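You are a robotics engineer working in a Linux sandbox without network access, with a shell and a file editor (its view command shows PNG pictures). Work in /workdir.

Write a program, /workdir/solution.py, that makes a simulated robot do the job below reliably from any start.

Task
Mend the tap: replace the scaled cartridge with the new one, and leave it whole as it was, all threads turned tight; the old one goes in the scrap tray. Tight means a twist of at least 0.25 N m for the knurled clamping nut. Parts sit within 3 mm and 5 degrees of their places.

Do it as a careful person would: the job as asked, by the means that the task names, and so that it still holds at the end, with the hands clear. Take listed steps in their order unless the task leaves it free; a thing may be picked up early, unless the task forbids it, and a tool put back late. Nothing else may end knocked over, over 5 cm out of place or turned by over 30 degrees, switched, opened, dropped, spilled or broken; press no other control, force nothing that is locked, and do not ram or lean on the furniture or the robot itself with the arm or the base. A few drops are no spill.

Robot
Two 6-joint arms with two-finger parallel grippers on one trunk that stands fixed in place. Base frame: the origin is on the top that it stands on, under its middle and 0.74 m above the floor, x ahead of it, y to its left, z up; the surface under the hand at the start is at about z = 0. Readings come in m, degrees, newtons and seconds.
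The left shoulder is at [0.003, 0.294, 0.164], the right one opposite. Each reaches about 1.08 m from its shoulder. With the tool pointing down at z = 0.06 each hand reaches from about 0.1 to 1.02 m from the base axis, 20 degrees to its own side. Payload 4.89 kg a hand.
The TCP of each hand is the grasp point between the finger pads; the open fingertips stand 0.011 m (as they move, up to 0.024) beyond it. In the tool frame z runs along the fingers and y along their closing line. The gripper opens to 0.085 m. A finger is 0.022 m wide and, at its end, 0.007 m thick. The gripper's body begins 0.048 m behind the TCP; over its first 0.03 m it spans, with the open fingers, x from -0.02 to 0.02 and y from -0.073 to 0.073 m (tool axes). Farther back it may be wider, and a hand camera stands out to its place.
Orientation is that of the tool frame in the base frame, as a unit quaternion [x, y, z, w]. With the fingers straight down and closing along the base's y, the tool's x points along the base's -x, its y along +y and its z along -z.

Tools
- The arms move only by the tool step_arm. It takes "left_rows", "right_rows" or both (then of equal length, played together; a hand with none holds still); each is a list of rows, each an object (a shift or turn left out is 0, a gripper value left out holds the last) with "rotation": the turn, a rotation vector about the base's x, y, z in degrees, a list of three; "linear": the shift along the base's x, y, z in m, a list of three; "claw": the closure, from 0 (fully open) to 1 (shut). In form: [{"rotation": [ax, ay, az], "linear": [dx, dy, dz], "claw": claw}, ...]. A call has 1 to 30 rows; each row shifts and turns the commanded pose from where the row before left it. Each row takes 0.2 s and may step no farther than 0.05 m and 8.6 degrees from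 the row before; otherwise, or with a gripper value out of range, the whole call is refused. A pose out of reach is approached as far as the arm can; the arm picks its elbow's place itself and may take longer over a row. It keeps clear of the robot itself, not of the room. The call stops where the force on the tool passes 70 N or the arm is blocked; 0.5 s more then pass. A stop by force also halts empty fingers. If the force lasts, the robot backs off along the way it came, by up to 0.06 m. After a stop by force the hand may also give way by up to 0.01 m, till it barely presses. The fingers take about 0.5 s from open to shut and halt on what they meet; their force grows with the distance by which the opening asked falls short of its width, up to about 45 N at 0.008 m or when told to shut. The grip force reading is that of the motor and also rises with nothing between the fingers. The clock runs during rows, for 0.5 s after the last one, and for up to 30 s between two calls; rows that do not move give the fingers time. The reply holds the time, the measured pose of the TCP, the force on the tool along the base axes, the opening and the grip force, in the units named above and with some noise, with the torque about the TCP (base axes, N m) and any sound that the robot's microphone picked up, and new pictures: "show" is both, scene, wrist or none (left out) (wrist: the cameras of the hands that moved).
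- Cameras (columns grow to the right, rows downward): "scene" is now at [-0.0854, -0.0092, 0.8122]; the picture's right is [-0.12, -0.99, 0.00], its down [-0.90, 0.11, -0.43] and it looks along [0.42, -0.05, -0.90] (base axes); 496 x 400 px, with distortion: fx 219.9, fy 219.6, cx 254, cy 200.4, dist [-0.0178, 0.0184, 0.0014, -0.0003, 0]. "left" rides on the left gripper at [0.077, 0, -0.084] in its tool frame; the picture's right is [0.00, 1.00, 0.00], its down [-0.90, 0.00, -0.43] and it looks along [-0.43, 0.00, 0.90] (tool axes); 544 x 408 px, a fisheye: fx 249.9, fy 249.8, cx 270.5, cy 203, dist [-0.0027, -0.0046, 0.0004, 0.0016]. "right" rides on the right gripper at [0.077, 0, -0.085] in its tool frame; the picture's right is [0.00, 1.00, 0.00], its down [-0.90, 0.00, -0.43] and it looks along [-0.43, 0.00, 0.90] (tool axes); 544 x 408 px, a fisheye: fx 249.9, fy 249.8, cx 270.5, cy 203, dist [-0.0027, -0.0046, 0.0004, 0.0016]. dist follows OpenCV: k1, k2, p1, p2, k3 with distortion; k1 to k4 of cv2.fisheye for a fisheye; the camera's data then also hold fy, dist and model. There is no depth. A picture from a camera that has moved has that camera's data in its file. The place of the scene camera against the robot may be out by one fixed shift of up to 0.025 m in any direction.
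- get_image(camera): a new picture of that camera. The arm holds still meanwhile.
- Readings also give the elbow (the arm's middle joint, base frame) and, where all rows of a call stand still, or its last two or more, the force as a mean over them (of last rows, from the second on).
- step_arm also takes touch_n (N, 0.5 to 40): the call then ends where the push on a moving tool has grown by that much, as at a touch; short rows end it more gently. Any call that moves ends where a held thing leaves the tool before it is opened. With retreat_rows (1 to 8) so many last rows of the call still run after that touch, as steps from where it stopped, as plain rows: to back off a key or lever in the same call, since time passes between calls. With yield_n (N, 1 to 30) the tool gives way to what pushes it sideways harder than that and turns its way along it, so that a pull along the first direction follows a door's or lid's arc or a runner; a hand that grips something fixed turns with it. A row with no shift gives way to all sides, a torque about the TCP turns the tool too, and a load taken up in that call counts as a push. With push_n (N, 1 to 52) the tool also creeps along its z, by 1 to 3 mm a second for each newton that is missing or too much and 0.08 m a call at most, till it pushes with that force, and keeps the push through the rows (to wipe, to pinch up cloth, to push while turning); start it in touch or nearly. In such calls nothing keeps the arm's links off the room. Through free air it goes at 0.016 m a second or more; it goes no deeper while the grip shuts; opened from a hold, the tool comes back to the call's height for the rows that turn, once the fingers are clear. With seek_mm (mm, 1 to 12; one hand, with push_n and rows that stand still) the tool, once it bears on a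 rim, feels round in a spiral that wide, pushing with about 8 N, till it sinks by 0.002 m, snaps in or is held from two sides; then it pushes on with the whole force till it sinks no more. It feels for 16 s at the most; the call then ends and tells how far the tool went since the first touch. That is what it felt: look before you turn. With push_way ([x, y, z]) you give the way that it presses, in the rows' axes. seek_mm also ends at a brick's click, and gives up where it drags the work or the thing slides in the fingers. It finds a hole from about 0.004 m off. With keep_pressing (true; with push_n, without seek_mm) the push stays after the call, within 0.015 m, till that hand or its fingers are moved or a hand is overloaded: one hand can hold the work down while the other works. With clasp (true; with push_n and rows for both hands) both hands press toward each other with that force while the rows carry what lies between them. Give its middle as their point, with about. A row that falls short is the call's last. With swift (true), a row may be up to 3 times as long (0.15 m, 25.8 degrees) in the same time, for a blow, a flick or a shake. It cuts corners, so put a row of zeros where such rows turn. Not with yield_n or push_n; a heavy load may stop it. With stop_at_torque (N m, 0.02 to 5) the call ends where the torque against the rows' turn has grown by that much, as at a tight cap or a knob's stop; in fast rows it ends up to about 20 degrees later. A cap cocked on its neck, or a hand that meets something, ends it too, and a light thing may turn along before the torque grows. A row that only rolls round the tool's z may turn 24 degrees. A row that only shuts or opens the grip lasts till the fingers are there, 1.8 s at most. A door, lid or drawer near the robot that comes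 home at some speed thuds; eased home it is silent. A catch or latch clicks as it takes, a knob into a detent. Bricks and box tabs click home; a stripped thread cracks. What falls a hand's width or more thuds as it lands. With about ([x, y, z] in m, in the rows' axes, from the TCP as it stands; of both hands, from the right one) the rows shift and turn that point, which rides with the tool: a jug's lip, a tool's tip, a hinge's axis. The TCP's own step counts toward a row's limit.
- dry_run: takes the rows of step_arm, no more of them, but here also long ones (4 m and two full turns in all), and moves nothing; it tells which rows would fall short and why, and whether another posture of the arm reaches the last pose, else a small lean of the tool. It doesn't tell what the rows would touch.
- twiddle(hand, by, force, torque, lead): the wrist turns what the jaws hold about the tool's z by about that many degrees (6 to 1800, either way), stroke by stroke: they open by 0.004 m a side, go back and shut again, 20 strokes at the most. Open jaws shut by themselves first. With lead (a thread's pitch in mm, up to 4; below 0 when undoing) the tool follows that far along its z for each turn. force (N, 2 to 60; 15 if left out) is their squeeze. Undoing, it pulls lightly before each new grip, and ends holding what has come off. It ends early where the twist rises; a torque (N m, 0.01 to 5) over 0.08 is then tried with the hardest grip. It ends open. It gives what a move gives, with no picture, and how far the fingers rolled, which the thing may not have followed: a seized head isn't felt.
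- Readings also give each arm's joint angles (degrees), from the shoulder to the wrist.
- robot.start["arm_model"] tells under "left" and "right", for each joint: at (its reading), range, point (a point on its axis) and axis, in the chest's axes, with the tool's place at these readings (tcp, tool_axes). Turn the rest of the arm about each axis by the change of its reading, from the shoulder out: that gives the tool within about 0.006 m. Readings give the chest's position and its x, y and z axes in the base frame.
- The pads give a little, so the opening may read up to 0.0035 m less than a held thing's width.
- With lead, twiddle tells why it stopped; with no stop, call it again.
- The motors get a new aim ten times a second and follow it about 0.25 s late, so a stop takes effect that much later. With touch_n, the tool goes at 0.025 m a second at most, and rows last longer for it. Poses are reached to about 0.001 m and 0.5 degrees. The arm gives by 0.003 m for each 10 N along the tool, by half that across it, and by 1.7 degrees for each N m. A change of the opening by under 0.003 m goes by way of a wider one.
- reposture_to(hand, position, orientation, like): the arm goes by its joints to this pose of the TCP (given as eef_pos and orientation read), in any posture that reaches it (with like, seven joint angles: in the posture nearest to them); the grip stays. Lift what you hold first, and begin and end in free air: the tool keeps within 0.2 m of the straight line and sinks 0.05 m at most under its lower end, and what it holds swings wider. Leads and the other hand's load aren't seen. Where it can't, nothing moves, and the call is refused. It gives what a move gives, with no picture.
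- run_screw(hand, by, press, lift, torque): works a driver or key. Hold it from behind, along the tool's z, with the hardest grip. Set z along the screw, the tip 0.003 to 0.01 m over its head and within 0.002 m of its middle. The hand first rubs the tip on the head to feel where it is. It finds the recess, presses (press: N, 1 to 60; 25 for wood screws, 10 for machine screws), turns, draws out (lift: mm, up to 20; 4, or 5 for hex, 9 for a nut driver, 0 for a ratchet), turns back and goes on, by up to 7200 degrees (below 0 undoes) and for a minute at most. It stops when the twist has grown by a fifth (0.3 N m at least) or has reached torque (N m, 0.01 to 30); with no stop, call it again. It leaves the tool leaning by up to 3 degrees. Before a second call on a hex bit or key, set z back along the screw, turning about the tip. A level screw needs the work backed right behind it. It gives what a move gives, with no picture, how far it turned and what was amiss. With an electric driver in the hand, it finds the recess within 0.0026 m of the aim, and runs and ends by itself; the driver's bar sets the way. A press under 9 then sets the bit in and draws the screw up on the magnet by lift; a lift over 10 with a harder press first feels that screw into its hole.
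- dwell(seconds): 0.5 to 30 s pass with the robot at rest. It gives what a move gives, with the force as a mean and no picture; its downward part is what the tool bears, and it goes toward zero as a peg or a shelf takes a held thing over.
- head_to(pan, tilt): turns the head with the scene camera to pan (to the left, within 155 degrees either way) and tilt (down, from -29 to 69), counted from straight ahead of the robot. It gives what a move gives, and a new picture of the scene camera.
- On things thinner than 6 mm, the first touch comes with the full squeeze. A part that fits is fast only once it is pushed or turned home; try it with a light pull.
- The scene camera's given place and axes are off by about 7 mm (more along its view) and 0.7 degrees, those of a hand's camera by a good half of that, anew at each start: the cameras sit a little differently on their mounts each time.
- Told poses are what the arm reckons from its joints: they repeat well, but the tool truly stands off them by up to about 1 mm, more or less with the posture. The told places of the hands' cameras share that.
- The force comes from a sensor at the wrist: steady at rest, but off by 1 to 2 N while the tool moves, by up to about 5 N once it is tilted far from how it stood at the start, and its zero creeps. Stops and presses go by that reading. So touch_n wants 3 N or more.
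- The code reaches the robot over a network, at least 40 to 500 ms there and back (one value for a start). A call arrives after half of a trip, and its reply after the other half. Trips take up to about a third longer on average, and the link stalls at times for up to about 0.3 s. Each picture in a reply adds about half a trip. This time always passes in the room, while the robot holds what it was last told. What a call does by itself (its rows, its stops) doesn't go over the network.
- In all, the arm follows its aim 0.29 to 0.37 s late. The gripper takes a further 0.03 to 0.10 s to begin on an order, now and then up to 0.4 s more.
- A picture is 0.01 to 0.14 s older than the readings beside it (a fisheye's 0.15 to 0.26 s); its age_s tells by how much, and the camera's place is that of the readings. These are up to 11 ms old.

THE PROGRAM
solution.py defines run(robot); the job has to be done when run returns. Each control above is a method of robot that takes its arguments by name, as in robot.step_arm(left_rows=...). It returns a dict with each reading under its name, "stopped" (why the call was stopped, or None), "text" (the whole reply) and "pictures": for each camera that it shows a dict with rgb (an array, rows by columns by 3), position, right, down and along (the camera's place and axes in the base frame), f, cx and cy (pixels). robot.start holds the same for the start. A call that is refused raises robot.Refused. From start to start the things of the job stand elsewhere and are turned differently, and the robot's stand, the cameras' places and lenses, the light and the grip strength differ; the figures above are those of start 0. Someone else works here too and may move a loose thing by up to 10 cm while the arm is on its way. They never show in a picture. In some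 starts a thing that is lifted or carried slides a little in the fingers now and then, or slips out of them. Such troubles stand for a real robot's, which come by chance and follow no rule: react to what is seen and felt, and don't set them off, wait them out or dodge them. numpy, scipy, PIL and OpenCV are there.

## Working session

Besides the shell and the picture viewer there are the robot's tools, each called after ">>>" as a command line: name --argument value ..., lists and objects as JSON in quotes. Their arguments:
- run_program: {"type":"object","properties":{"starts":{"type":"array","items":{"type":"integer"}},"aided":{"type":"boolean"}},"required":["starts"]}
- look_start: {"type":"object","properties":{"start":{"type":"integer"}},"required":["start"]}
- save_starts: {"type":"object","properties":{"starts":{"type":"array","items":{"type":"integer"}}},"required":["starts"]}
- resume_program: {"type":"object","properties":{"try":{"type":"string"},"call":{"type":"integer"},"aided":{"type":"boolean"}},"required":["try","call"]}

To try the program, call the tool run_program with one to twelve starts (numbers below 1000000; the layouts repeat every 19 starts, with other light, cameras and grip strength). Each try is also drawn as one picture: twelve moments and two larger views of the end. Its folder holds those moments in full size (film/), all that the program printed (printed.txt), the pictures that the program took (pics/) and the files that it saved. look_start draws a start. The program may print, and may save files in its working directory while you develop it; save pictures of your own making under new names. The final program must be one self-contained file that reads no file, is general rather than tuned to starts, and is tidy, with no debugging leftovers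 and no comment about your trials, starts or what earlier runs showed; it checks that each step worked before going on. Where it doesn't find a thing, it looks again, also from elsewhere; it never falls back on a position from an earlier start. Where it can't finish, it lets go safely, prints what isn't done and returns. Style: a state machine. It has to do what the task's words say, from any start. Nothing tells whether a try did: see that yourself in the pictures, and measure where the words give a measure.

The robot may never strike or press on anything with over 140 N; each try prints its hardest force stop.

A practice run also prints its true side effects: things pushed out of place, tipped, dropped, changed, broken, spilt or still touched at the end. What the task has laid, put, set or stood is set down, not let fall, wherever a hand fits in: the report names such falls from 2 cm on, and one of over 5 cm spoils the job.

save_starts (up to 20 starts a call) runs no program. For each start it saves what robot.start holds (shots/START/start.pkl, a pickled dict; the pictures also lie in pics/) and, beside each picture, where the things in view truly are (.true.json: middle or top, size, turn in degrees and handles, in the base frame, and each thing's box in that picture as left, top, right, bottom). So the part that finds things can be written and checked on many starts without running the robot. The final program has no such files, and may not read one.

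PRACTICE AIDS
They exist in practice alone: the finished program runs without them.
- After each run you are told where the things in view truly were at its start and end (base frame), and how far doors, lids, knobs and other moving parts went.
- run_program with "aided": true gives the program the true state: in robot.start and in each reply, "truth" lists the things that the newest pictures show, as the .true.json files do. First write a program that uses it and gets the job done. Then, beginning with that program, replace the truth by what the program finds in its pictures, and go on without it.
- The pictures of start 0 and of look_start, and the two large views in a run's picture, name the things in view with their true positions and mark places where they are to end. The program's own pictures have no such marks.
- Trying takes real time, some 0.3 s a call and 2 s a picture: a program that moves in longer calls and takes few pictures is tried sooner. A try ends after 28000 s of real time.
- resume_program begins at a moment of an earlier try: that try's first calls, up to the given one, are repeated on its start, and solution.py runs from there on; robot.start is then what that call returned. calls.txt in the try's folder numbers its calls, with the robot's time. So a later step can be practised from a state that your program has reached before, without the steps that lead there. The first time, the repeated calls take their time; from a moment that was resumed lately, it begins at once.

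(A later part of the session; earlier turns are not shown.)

View /workdir/v1.png

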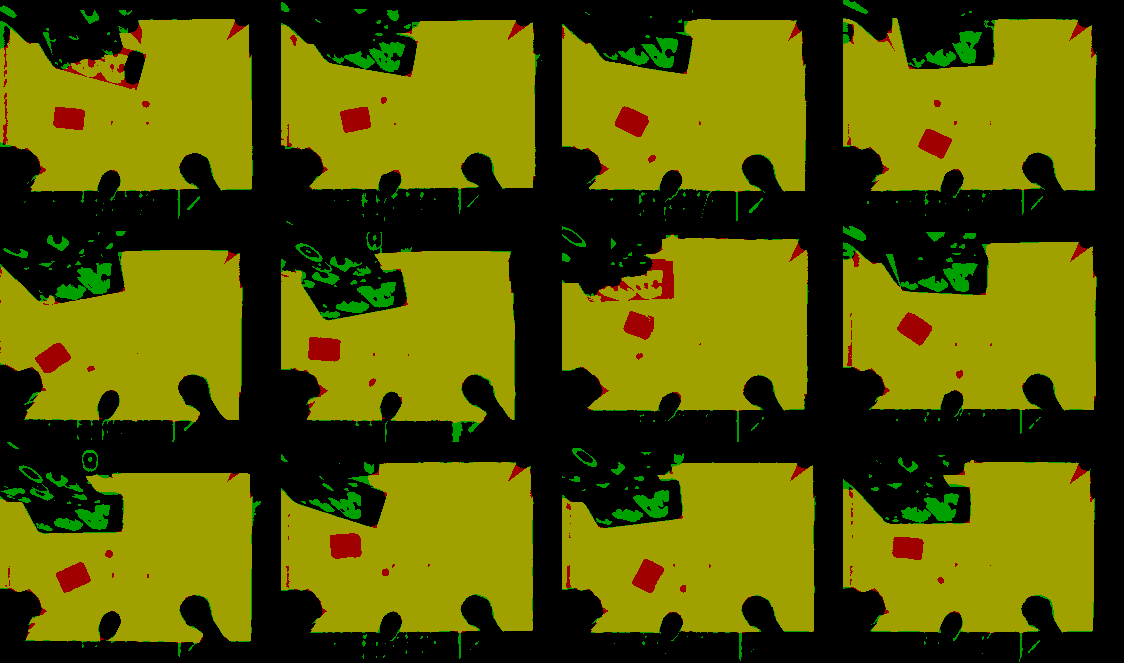

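```bash
cd /workdir && wc -l src/*.py && cat dev/build.sh && cat dev/trace.py && cat dev/common.py
```

```text
  105 src/a_base.py
  134 src/b_view.py
  109 src/c0_parts.py
  113 src/c1_fit.py
   64 src/c2_find.py
   96 src/c3_kit.py
  180 src/d_hand.py
  150 src/e_room.py
  169 src/f_pilot.py
  435 src/g_job.py
 1555 total
#!/bin/sh
# build.sh [extra dev files] : concatenates src (+ extras) into solution.py
cd /workdir && cat src/*.py "$@" > solution.py && python3 -c "
import time;t=time.time();exec(open('solution.py').read());print('ok',round(time.time()-t,1))"


import pickle, contextlib, traceback, time, sys
np.set_printoptions(suppress=True, precision=1, linewidth=200)
_LOG=None; _N=[0]; _STATE=['']; _JOB=[None]
def log(*a): print(*a,file=_LOG,flush=True)
def mm(P): return None if P is None else f"{(P[:3,3]*1000).round(1)} y{split_turn(P)[0]:.1f} l{lean(P):.1f}"
def hs(h):
    t=[l for l in h.text.split('\n') if l.startswith('t:')][0][3:]
    ex=[l[:70] for l in h.text.split('\n') if not l.startswith(('left','right_','right j','chest','head','t:','truth'))]
    return f"t{t} p{(h.pose[:3,3]*1000).round(1)} r{h.wrist(h.pose)[1]:.0f} s{slant(h.pose):.0f} f{h.force} mz{h.moment[2]} w{h.opening*1000:.1f} {' '.join(ex)}"
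def _look(self):
    self.play([self.aim]); d=self.robot.get_image(camera=self.side); p=d['pictures'][self.side]; _N[0]+=1
    pickle.dump(dict(p,tool=self.pose,w=self.opening,truth=d.get('truth'),mount=self.mount_error),open(f'{_N[0]:03d}_{_STATE[0]}.pkl','wb'))
    v=View(p,self.mount_error,self.pose,self.opening); v.truth=d.get('truth'); v.n=_N[0]; return v
Hand.look=_look
def _wrap(cls,name,show):
    f=getattr(cls,name)
    def g(self,*a,**k):
        r=f(self,*a,**k); log('   ',name,show(self,r,a,k)); return r
    g.__name__=name; setattr(cls,name,g)
for _n in ('feel','bear','seek','close_on','twist','settle'): _wrap(Hand,_n,lambda s,r,a,k:f"{r} {hs(s)}")
_wrap(Job,'nut_is_free',lambda s,r,a,k:f"{r} {hs(s.hand)}")
_wrap(Job,'lower',lambda s,r,a,k:f"{r} proud {s.proud()*1000:.1f} at {mm(inverse(s.room.tap)@s.hand.pose@s.pilot.held)}")
_wrap(Job,'carry',lambda s,r,a,k:f"{mm(r)} {hs(s.hand)}")
_wrap(Pilot,'check_hold',lambda s,r,a,k:f"{r} pic{_N[0]} {(s.held[:3,3]*1000).round(1)} {_F[-2:]}")
_wrap(Pilot,'take_up',lambda s,r,a,k:f"{(s.held[:3,3]*1000).round(1)}")
_wrap(Room,'find_tray',lambda s,r,a,k:f"{r} {mm(s.tray)}")
_wrap(Room,'blots',lambda s,r,a,k:f"{[tuple(int(x*1000) for x in p) for p in r[:5]]}")
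def _true(views,part):
    for v in views:
        for o in getattr(v,'truth',None) or []:
            if part.name in o['name'] and 'centre' in o: return o['centre'],o['yaw'],o['tilt']
_wrap(Room,'recognise',lambda s,r,a,k:f"pics{[v.n for v in a[0]]} {mm(r)} {_F[-2:]} true {_true(a[0],a[1])}")
_F=[]; _fits=fits
def fits(*a,**k):
    r=_fits(*a,**k); _F.append(f"{r[0][0]:.2f} {mm(r[0][1])}"); return r
def _state(name):
    f=getattr(Job,name)
    def g(self):
        _JOB[0]=self; _STATE[0]=name+'_'+self.part.name.split()[0]
        if name!='choose': log(name.upper(),self.part.name,hs(self.hand),f'cpu{time.process_time():.0f}')
        n=len(_F)
        try: return f(self)
        except Exception as e: log('  !!',repr(e),hs(self.hand)); raise
        finally:
            if name in('inspect','pick'): log('    seen',f'pic{_N[0]}',_F[n:])
            if name=='find_tray': log('    tap',mm(self.room.tap)); pickle.dump((self.room.open_table,self.room.bare,self.room.tap,self.room.tray,self.hand.mount_error),open('room.pk','wb'))
    g.__name__=name; setattr(Job,name,g)
for _n in 'make_room find_tap find_tray choose find look_over pick lift set_aside scrap fit press_home unscrew screw_on tighten inspect recover finish'.split(): _state(_n)
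_run=run
def run(robot):
    global _LOG
    _LOG=open('log.txt','w')
    try: _run(robot)
    except Exception: traceback.print_exc(file=_LOG); print('CRASH',traceback.format_exc()[-400:])
import pickle,glob,os,time,sys
for _f in sorted(glob.glob('/workdir/src/*.py')): exec(compile(open(_f).read(),_f,'exec'))
from PIL import Image
np.set_printoptions(suppress=True, precision=3, linewidth=200)
def load(f,err=np.eye(4)):
    p=pickle.load(open(f,'rb')); v=View(p,err,p['tool'],p['w']); v.truth=p.get('truth'); v.name=f; return v
def thing(t,name):
    for o in t or []:
        if name in o['name'] and 'centre' in o: return o
def montage(ims,cols,out):
    ims=list(ims)
    while len(ims)%cols: ims.append(ims[0]*0)
    Image.fromarray(np.clip(np.vstack([np.hstack(ims[i:i+cols]) for i in range(0,len(ims),cols)]),0,255).astype(np.uint8)).save(out)
def overlay(v,shape,pose,size=130,sc=3,col=(0,255,0)):
    c=v.project(carry_points(pose,shape.middle)); o=np.round(c-size/2)
    M=np.array([[sc,0,-o[0]*sc],[0,sc,-o[1]*sc]],float)
    im=np.clip(cv2.warpAffine(v.rgb,M,(int(size*sc),int(size*sc)),flags=cv2.INTER_CUBIC),0,255).astype(np.uint8)
    _,px,n=outline(v,shape,pose)
    for p in (px-o)*sc:
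        x,y=np.round(p).astype(int)
        if 0<=x<len(im) and 0<=y<len(im): im[y:y+2,x:x+2]=col
    return im
def truepose(v,name):
    o=thing(v.truth,name); c=np.array(o['centre'][:2]); yaw=o['yaw']+90
    if name=='lever': c=c-0.037*np.array([np.cos(np.radians(yaw)),np.sin(np.radians(yaw))])
    return upright(c,yaw,o['foot_top_z'][0])
def one(d,pat): return sorted(glob.glob(f'{d}/*{pat}.pkl'))[0]
```

```bash
cd /workdir && cat src/a_base.py src/b_view.py src/c0_parts.py src/c1_fit.py
```

```text
"""Mend a mixer tap: swap its scaled cartridge for the new one and close it up again.

Lengths are in metres and angles in degrees. A pose is a 4 x 4 matrix in the base frame.
A part's own frame has its origin in the middle of its foot and z up along its axis.
"""
from collections import namedtuple
from enum import Enum
from functools import cached_property, lru_cache
from itertools import islice, product

import cv2
import numpy as np
from scipy import ndimage
from scipy.optimize import least_squares
from scipy.spatial.transform import Rotation


class Setback(Exception):
    """A step did not work; the state machine takes stock and tries again."""


class Dropped(Setback):
    """What the hand carried has left the fingers."""


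# ---------------------------------------------------------------- poses

X, Y, Z = np.eye(3)


def shift(x=0.0, y=0.0, z=0.0):
    pose = np.eye(4)
    pose[:3, 3] = x, y, z
    return pose


def turn(vector):
    """The pose that turns by a rotation vector."""
    pose = np.eye(4)
    pose[:3, :3] = cv2.Rodrigues(np.radians(np.asarray(vector, float)))[0]
    return pose


def shift_and_turn(change):
    return shift(*change[:3]) @ turn(change[3:])


def turn_between(first, second):
    return Rotation.from_matrix(second[:3, :3] @ first[:3, :3].T).as_rotvec(degrees=True)


def inverse(pose):
    return np.linalg.inv(pose)


def carry_points(pose, points):
    return np.asarray(points) @ pose[:3, :3].T + pose[:3, 3]


def at_height(pose, z):
    return shift(z=z - pose[2, 3]) @ pose


def length(vector):
    return np.linalg.norm(vector, axis=-1)


def unit(vector):
    return vector / np.maximum(length(vector), 1e-12)[..., None]


def wrap(angle, period=360.0):
    return (angle + period / 2) % period - period / 2


def bearing(vector):
    return np.degrees(np.arctan2(vector[1], vector[0]))


def lean(pose):
    """How far the pose's z stands off the vertical."""
    return np.degrees(np.arccos(np.clip(pose[2, 2], -1, 1)))


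def split_turn(pose):
    """The pose's turn as a yaw about the vertical, followed by a swing about a level axis."""
    axis = np.cross(Z, pose[:3, 2])
    swing = (unit(axis) if length(axis) > 1e-9 else X) * lean(pose)
    return bearing((turn(-swing) @ pose)[:3, 0]), swing


def upright(place, yaw=0.0, z=0.0):
    return shift(place[0], place[1], z) @ turn(Z * yaw)


FINGERS_DOWN = turn(Y * 180)


def hand_down(place, yaw, z):
    return upright(place, yaw, z) @ FINGERS_DOWN


def slant(tool):
    """How far the fingers point off straight down."""
    return 180 - lean(tool)


# ---------------------------------------------------------------- pictures

CAMERA_PLACE = (0.077, 0.0, -0.085)


class View:
    """A picture of the hand's fisheye camera, with the geometry that goes with it."""

    def __init__(self, picture, mount_error, tool, opening):
        self.told = shift(*picture["position"])
        self.told[:3, :3] = np.column_stack([picture[axis] for axis in ("right", "down", "along")])
        self.pose = self.told @ mount_error
        self.tool, self.hand = tool.copy(), hand_boxes(opening) + [[-0.002], [0.002]]
        self.focal = np.array([picture["f"], picture["fy"]])
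        self.middle = np.array([picture["cx"], picture["cy"]])
        self.bend = np.append(np.asarray(picture["dist"])[::-1], 1.0)
        self.rgb = np.asarray(picture["rgb"], np.float32)
        self.tones = np.log(blur(self.rgb, 0.7) + 12)
        self.screens = []

    @cached_property
    def edges(self):
        """Each pixel's edge as a vector at twice its normal's angle; a clear edge has length 1."""
        down, right = np.gradient(self.tones, axis=(0, 1))
        twice = np.dstack([(right ** 2 - down ** 2).sum(axis=2), 2 * (right * down).sum(axis=2)])
        power = (right ** 2 + down ** 2).sum(axis=2)
        return twice / (0.5 * power + 0.5 * cv2.dilate(power, np.ones((3, 3))) + 0.07 ** 2)[..., None]

    @cached_property
    def colours(self):
        """Red over green, green over blue, and brightness, as logarithms."""
        red, green, blue = cv2.split(blur(self.tones, 1.0))
        return np.dstack([red - green, green - blue, (red + green + blue) / 3])

    @cached_property
    def foreign(self):
        """From 0 where a pixel has the table's colour to 1 where it clearly has not."""
        table = level_grid((0.1, -0.45), (0.45, 0.35), 0.005, 0.0).reshape(-1, 3)
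        wood = sample(self.colours, self.project(table[self.sees(table)]))
        apart = np.abs(wood - np.median(wood, axis=0))
        wood = wood[np.all(apart < 4 * np.median(apart, axis=0), axis=1)]
        spread = np.cov(wood.T) + np.diag([0.015, 0.02, 0.1]) ** 2
        off = self.colours - wood.mean(axis=0)
        return ramp(np.sqrt((off @ np.linalg.inv(spread) * off).sum(axis=2)), 3.5, 6.5)

    @cached_property
    def tints(self):
        """How much each pixel looks blue, red, brass or grey, from 0 to 1."""
        reddish, yellowish, _ = cv2.split(self.colours)
        blue, red = ramp(-yellowish, 0.12, 0.27), ramp(reddish - yellowish, 0.25, 0.4)
        brass = ramp(yellowish - reddish, 0.25, 0.45)
        return {"blue": blue, "red": red, "brass": brass, "grey": self.foreign * (1 - red) * (1 - brass)}

    def seeming(self, mount_error):
        """How things would seem to be moved in this view if the camera's mount had that error."""
        return self.pose @ inverse(self.told @ mount_error)

    def project(self, points):
        local = (np.asarray(points) - self.pose[:3, 3]) @ self.pose[:3, :3]
        aside = np.hypot(local[..., 0], local[..., 1]) + 1e-12
        angle = np.arctan2(aside, local[..., 2])
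        spread = angle * np.polyval(self.bend, np.minimum(angle, 1.4) ** 2) / aside
        return self.middle + self.focal * local[..., :2] * spread[..., None]

    def frames(self, pixels):
        size = np.array(self.rgb.shape[1::-1])
        return (np.all((pixels > 3) & (pixels < size - 4), axis=-1)
                & (length(pixels - self.middle) < 0.49 * size[0]))

    def sees(self, points):
        """Which points are in the picture, and neither behind the hand nor behind a screen."""
        seen = self.frames(self.project(points))
        for pose, boxes in [(self.tool, self.hand)] + self.screens:
            back = inverse(pose)
            seen &= ~hidden(carry_points(back, self.pose[:3, 3]), carry_points(back, points), boxes)
        return seen


def blur(image, width):
    return cv2.GaussianBlur(image, (0, 0), width)


def ramp(values, low, high):
    return np.clip((values - low) / (high - low), 0, 1).astype(np.float32)


def sample(image, pixels):
    grid = np.ascontiguousarray(pixels, np.float32)
    grid = grid.reshape(-1, pixels.shape[-2], 2)
    values = cv2.remap(image, grid, None, cv2.INTER_LINEAR, borderMode=cv2.BORDER_REPLICATE)
    return values.reshape(pixels.shape[:-1] + image.shape[2:])


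def level_grid(low, high, cell, z):
    xs, ys = (np.arange(a, b + cell / 2, cell) for a, b in zip(low, high))
    return np.stack(np.meshgrid(xs, ys, [z], indexing="ij"), axis=-1)[:, :, 0]


def from_above(views, images, grid):
    """What each view's image holds at the grid's points; masked where the view doesn't show them."""
    return np.ma.array([sample(image, view.project(grid)) for view, image in zip(views, images)],
                       mask=[~view.sees(grid) for view in views])


def hidden(eye, points, boxes):
    """Which points lie behind one of the boxes, each given by its low and its high corner."""
    enters, leaves = np.float32(0), np.float32(1)
    for axis in range(3):
        ray = np.float32(points[..., axis, None] - eye[axis] + 1e-9)
        near, far = (np.float32(boxes[:, side, axis] - eye[axis]) / ray for side in (0, 1))
        enters, leaves = np.maximum(enters, np.minimum(near, far)), np.minimum(leaves, np.maximum(near, far))
    return (enters < leaves).any(axis=-1)


def fingertip(opening):
    """How far the fingertips stand beyond the TCP: they swing on links as they shut."""
    link = 0.05715
    return 0.024 - link + np.sqrt(link ** 2 - (opening / 2 - 0.0056) ** 2)


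def hand_boxes(opening):
    """The gripper as boxes in the tool frame: its body, and each finger's pad and links."""
    tip, gap = fingertip(opening), opening / 2
    finger = [((-0.011, gap, tip - 0.0375), (0.011, gap + 0.0075, tip)),
              ((-0.008, gap + 0.006, tip - 0.045), (0.008, gap + 0.014, tip - 0.004)),
              ((-0.0175, gap + 0.002, tip - 0.060), (0.0175, gap + 0.034, tip - 0.038)),
              ((-0.0195, gap / 2 + 0.002, -0.06), (0.0195, gap / 2 + 0.052, tip - 0.055))]
    boxes = [((-0.02, -0.07, -0.078), (0.02, 0.07, -0.052)), ((-0.038, -0.04, -0.2), (0.038, 0.04, -0.09)),
             ((-0.058, -0.02, -0.13), (-0.035, 0.02, -0.08))]
    for low, high in finger:
        boxes += [(low, high), ((low[0], -high[1], low[2]), (high[0], -low[1], high[2]))]
    return np.array(boxes)


# ---------------------------------------------------------------- the parts' shapes (in mm)

def lathe(*profile, foot=(0, 0, 0)):
    """A round solid from its (radius, height) outline, which runs up on the outside.

    Gives its edges (point, direction, the two faces' normals, sharpness) and a test for inside.
    """
    profile = np.array(profile) / 1000
    sides = np.roll(profile, -1, axis=0) - profile
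    normals = unit(sides[:, ::-1] * (1, -1))

    def spun(pair, angle):
        return np.array([pair[0] * np.cos(angle), pair[0] * np.sin(angle), pair[1]])

    edges = []
    for index, (corner, side) in enumerate(zip(profile, sides)):
        before, after = normals[index - 1], normals[index]
        for a in np.linspace(0, 2 * np.pi, int(2 * np.pi * corner[0] / EDGE_STEP), endpoint=False):
            edges.append((spun(corner, a), spun((1, 0), a + np.pi / 2), spun(before, a), spun(after, a),
                          before @ after < 0.9))
        count = round(length(side) / EDGE_STEP) if abs(side[1]) > 1e-6 else 0
        for a in np.radians(np.arange(0, 360, 10)):
            edges += [(spun(corner + side * (k + 0.5) / count, a), spun(unit(side), a),
                       spun(after, a - np.radians(5)), spun(after, a + np.radians(5)), False) for k in range(count)]

    def inside(points):
        radius, height = length(points[..., :2] - foot[:2]), points[..., 2] - foot[2]
        crossings = [((height > z) != (height > z + up)) & (radius < r + out * (height - z) / up)
                     for (r, z), (out, up) in zip(profile, sides) if abs(up) > 1e-6]
        return np.sum(crossings, axis=0) % 2 == 1

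    return [(point + foot, *rest) for point, *rest in edges], inside


def block(middle, size, pitch=0.0):
    """A box, as edges and a test for inside."""
    pose, half = shift(*np.array(middle) / 1000) @ turn(Y * pitch), np.array(size) / 2000
    axes, edges = pose[:3, :3].T, []
    for a, b, c in ((0, 1, 2), (1, 2, 0), (2, 0, 1)):
        count = max(2, round(2 * half[a] / EDGE_STEP))
        for u, v in ((1, 1), (1, -1), (-1, 1), (-1, -1)):
            start = pose[:3, 3] + u * half[b] * axes[b] + v * half[c] * axes[c]
            edges += [(start + axes[a] * half[a] * ((2 * k + 1) / count - 1), axes[a], u * axes[b], v * axes[c], True)
                      for k in range(count)]
    return edges, lambda points: np.all(np.abs(carry_points(inverse(pose), points)) < half, axis=-1)


EDGE_STEP = 0.0025


class Shape:
    """Solids joined into one thing, which can tell what edges an eye sees on it."""

    CELL = 0.0005

    def __init__(self, *solids):
        edges = [edge for own, _ in solids for edge in own]
        self.points, self.ways, self.faces_a, self.faces_b, self.sharp = map(np.array, zip(*edges))
        self.low, high = self.points.min(axis=0) - 0.002, self.points.max(axis=0) + 0.002
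        self.middle = (self.low + high) / 2
        self.radius = length(self.points - self.middle).max()
        cells = np.moveaxis(np.indices(((high - self.low) / self.CELL).astype(int)), 0, -1)
        self.filled = np.any([inside(self.low + (cells + 0.5) * self.CELL) for _, inside in solids], axis=0)

    def holds(self, points):
        cells = np.clip(((points - self.low) / self.CELL).astype(int), 0, np.array(self.filled.shape) - 1)
        return self.filled[cells[..., 0], cells[..., 1], cells[..., 2]]

    def edges_seen(self, eye):
        sight = unit(eye - self.points)
        front_a, front_b = ((sight * faces).sum(axis=1) > 0 for faces in (self.faces_a, self.faces_b))
        shown = np.flatnonzero((front_a != front_b) | (front_a & self.sharp))
        start = self.points[shown] + 0.0006 * unit(self.faces_a[shown] + self.faces_b[shown])
        steps = 0.1 * np.linspace(0, 1, 24) ** 2
        return shown[~self.holds(start[:, None] + sight[shown, None] * steps[:, None]).any(axis=1)]


DOTS = np.array([(-8, -6, 29.3), (-8, 6, 29.3)]) / 1000
LEVER_SHAPE = Shape(lathe((0, 0), (23.1, 0), (23.1, 24.7), (19, 29.3), (0, 29.3)),
                    block((57, 0, 30.6), (80, 19.5, 8), pitch=-8), block((0, 0, 1), (11.5, 11.5, 2)),
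                    *(lathe((0, -2), (3, -2), (3, 0), (0, 0), foot=dot) for dot in DOTS))
COVER_SHAPE = Shape(lathe((25.5, 0), (28.2, 0), (28.2, 19), (27.3, 22), (24.3, 25.5), (18, 28.5), (13.2, 28.5),
                          (13.2, 26), (19, 26), (25.5, 20)))
NUT_SHAPE = Shape(lathe((21, 0), (24.3, 0), (24.3, 17.1), (12.7, 17.1), (12.7, 14), (21, 14)))
CARTRIDGE_SHAPE = Shape(lathe((0, 0), (16.5, 0), (17.5, 2.5), (17.5, 37.5), (12.2, 37.5), (12.2, 50), (0, 50)),
                        block((0, 0, 59.5), (10, 10, 20)), block((0, 0, 33.5), (5, 41, 7)))
BOARD_SHAPE = Shape(block((0, 0, 9), (110, 150, 18)))

# The space that things take up, as boxes with rounded corners: x from, to; y from, to; z from, to; radius.
LEVER_BULK = np.array([(-23, 23, -23, 23, 0, 29, 23), (20, 97, -10, 10, 22, 40, 0)]) / 1000
COVER_BULK = np.array([(-28, 28, -28, 28, 0, 28, 28)]) / 1000
NUT_BULK = np.array([(-24, 24, -24, 24, 0, 17, 24)]) / 1000
CARTRIDGE_BULK = np.array([(-18, 18, -20, 20, 0, 38, 18), (-12, 12, -12, 12, 38, 50, 12), (-6, 6, -6, 6, 50, 70, 4)]) / 1000
TAP_BULK = np.array([(-55, 55, -75, 75, 0, 18, 0), (-11, 11, -97, 97, 0, 9, 0), (-28, 28, -28, 28, 18, 80, 28),
                     (-21, 21, -21, 21, 80, 93, 21), (20, 153, -11, 11, 42, 77, 10)]) / 1000
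TRAY_BULK = np.array([(-70, 70, -55, 55, 0, 4, 0), (-71, -65, -55, 55, 0, 28, 0), (65, 71, -55, 55, 0, 28, 0),
                      (-70, 70, -56, -50, 0, 28, 0), (-70, 70, 50, 56, 0, 28, 0)]) / 1000
BOARD_TOP, TRAY_FLOOR, TRAY_RIM = TAP_BULK[0, 5], TRAY_BULK[0, 5], TRAY_BULK[1, 5]


def distance_to(bulk, pose, points):
    """How far each point is from the thing; below 0 inside it."""
    local = carry_points(inverse(pose), points)[..., None, :]
    beyond = np.maximum(bulk[:, 0:6:2] - local, local - bulk[:, 1:6:2])
    aside = beyond[..., :2] + bulk[:, 6:]
    level = length(np.maximum(aside, 0)) + np.minimum(aside.max(axis=-1), 0) - bulk[:, 6]
    return np.maximum(level, beyond[..., 2]).min(axis=-1)


# ---------------------------------------------------------------- fitting a shape to pictures

def outline(view, shape, pose):
    """The shape's edge points that the view shows: in the part's frame, as pixels, and their normals."""
    shown = shape.edges_seen(carry_points(inverse(pose), view.pose[:3, 3]))
    shown = shown[view.sees(carry_points(pose, shape.points[shown]))]
    pixels, ahead = (view.project(carry_points(pose, shape.points[shown] + step * shape.ways[shown]))
                     for step in (0, 0.0005))
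    return shape.points[shown], pixels, unit(ahead - pixels)[:, ::-1] * (1, -1)


def nearest_edges(view, pixels, normals, reach):
    """For each pixel, the way along its normal to the best edge within reach, and its worth."""
    steps = np.arange(-reach - 1, reach + 1.25, 0.5)
    along = normals[:, ::-1] * (1, -1)
    lines = pixels[:, None] + normals[:, None] * steps[:, None]
    colours = sum(sample(view.rgb, lines + aside * along[:, None]) for aside in (-1, 0, 1)) / 3
    slope = length(ndimage.gaussian_filter1d(colours, 1.2, axis=1, order=1, mode="nearest"))
    slope /= colours.mean(axis=(1, 2))[:, None] + 40
    left, middle, right = slope[:, :-2], slope[:, 1:-1], slope[:, 2:]
    peaks = middle * ((middle >= left) & (middle > right))
    best = np.argmax(np.sqrt(peaks) * np.exp(-(steps[1:-1] / reach) ** 2), axis=1)[:, None]
    left, middle, right, peak = (np.take_along_axis(v, best, axis=1)[:, 0] for v in (left, middle, right, peaks))
    fraction = np.clip((right - left) / (2 * (2 * middle - left - right) + 1e-9), -1, 1)
    return steps[1:-1][best[:, 0]] + 0.5 * fraction, peak ** 2 / (peak ** 2 + 0.025 ** 2)


def adjust(sights, count):
    """The change, a vector of about unit size, for which sights(change) lie best on the pictures' edges.

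    A sight is a view, a shape and the shape's pose.
    """
    change = np.zeros(count)
    for reach in (5, 4, 3, 2.5, 2, 2):
        slopes, misses, worths = [np.zeros((0, count))], [[]], [[]]
        nudged = [sights(change + 1e-3 * axis) for axis in np.eye(count)]
        for sight, *others in zip(sights(change), *nudged):
            points, pixels, normals = outline(*sight)
            if len(points):
                moves = [view.project(carry_points(pose, points)) - pixels for view, _, pose in others]
                slopes.append((moves * normals).sum(axis=2).T / 1e-3)
                miss, worth = nearest_edges(sight[0], pixels, normals, reach)
                misses.append(miss)
                worths.append(worth)
        slope, miss, worth = map(np.concatenate, (slopes, misses, worths))
        step = np.zeros(count)
        for _ in range(5):
            weighted = slope.T * worth / (1 + ((miss - slope @ step) / (0.3 * reach)) ** 2)
            step = np.linalg.solve(weighted @ slope + np.eye(count), weighted @ miss - change)
        change += step
    return change


ANY_WAY = (0.01, 0.01, 0.01, 20, 20, 20)
ON_THE_LEVEL = (0.01, 0.01, 0, 0, 0, 20)


def refine(views, shape, guess, freedom, axes=np.eye(3)):
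    """Draw the pose onto the pictures' edges; freedom is how far it may shift and turn in these axes."""
    pivot = shift(*carry_points(guess, shape.middle))
    pivot[:3, :3] = axes

    def moved(change):
        return pivot @ shift_and_turn(change * freedom) @ inverse(pivot) @ guess

    return moved(adjust(lambda change: [(view, shape, moved(change)) for view in views], 6))


def agreement(edges, pixels, normals):
    """How well the picture's edges at these pixels run across these normals, summed over the pixels."""
    twice = np.column_stack([normals[:, 0] ** 2 - normals[:, 1] ** 2, 2 * normals[:, 0] * normals[:, 1]])
    return sample(edges, pixels).reshape(pixels.shape[:-2] + (-1,)) @ np.float32(twice.ravel())


def likeness(views, shape, pose):
    """From about 0 where the pictures show no such shape in this pose, to 1."""
    outlines = [(view.edges, *outline(view, shape, pose)[1:]) for view in views]
    count = sum(len(pixels) for _, pixels, _ in outlines)
    return sum(agreement(*seen) for seen in outlines if len(seen[1])) / (count + 20 * len(views))


def search(views, shape, seeds, shifts, keep):
    """Try each seed pose with each shift. Gives the best few poses, one for a seed."""
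    place = carry_points(seeds[0], shape.middle)
    soft = [blur(view.edges, 0.002 * view.focal[0] / length(place - view.pose[:3, 3])) for view in views]
    tried = []
    for seed in seeds:
        total, count = np.zeros(len(shifts)), 20 * len(views)
        for view, edges in zip(views, soft):
            points, pixels, normals = (values[::2] for values in outline(view, shape, seed))
            if len(points):
                points = carry_points(seed, points)
                slopes = [(view.project(points + 0.01 * axis) - view.project(points - 0.01 * axis)) / 0.02
                          for axis in (X, Y, Z)]
                moves = np.tensordot(np.float32(shifts), np.float32(slopes), 1)
                total += agreement(edges, np.float32(pixels) + moves, normals)
                count += len(points)
        tried.append((total.max() / count, shift(*shifts[total.argmax()]) @ seed))
    return [pose for _, pose in sorted(tried, key=lambda one: -one[0])[:keep]]


def fits(views, shape, seeds, shifts, freedom, keep=10, axes=np.eye(3)):
    """The likeness and the refined pose for each of the best seeds, the likest first."""
    poses = [refine(views, shape, pose, freedom, axes) for pose in search(views, shape, seeds, shifts, keep)]
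    return sorted(((likeness(views, shape, pose), pose) for pose in poses), key=lambda one: -one[0])


def disc(reach, heights=(0.0,), cell=0.003):
    """Shifts that fill a level disc, at each height."""
    shifts = np.concatenate([level_grid((-reach, -reach), (reach, reach), cell, z) for z in heights]).reshape(-1, 3)
    return shifts[length(shifts[:, :2]) <= reach + 1e-6]
```

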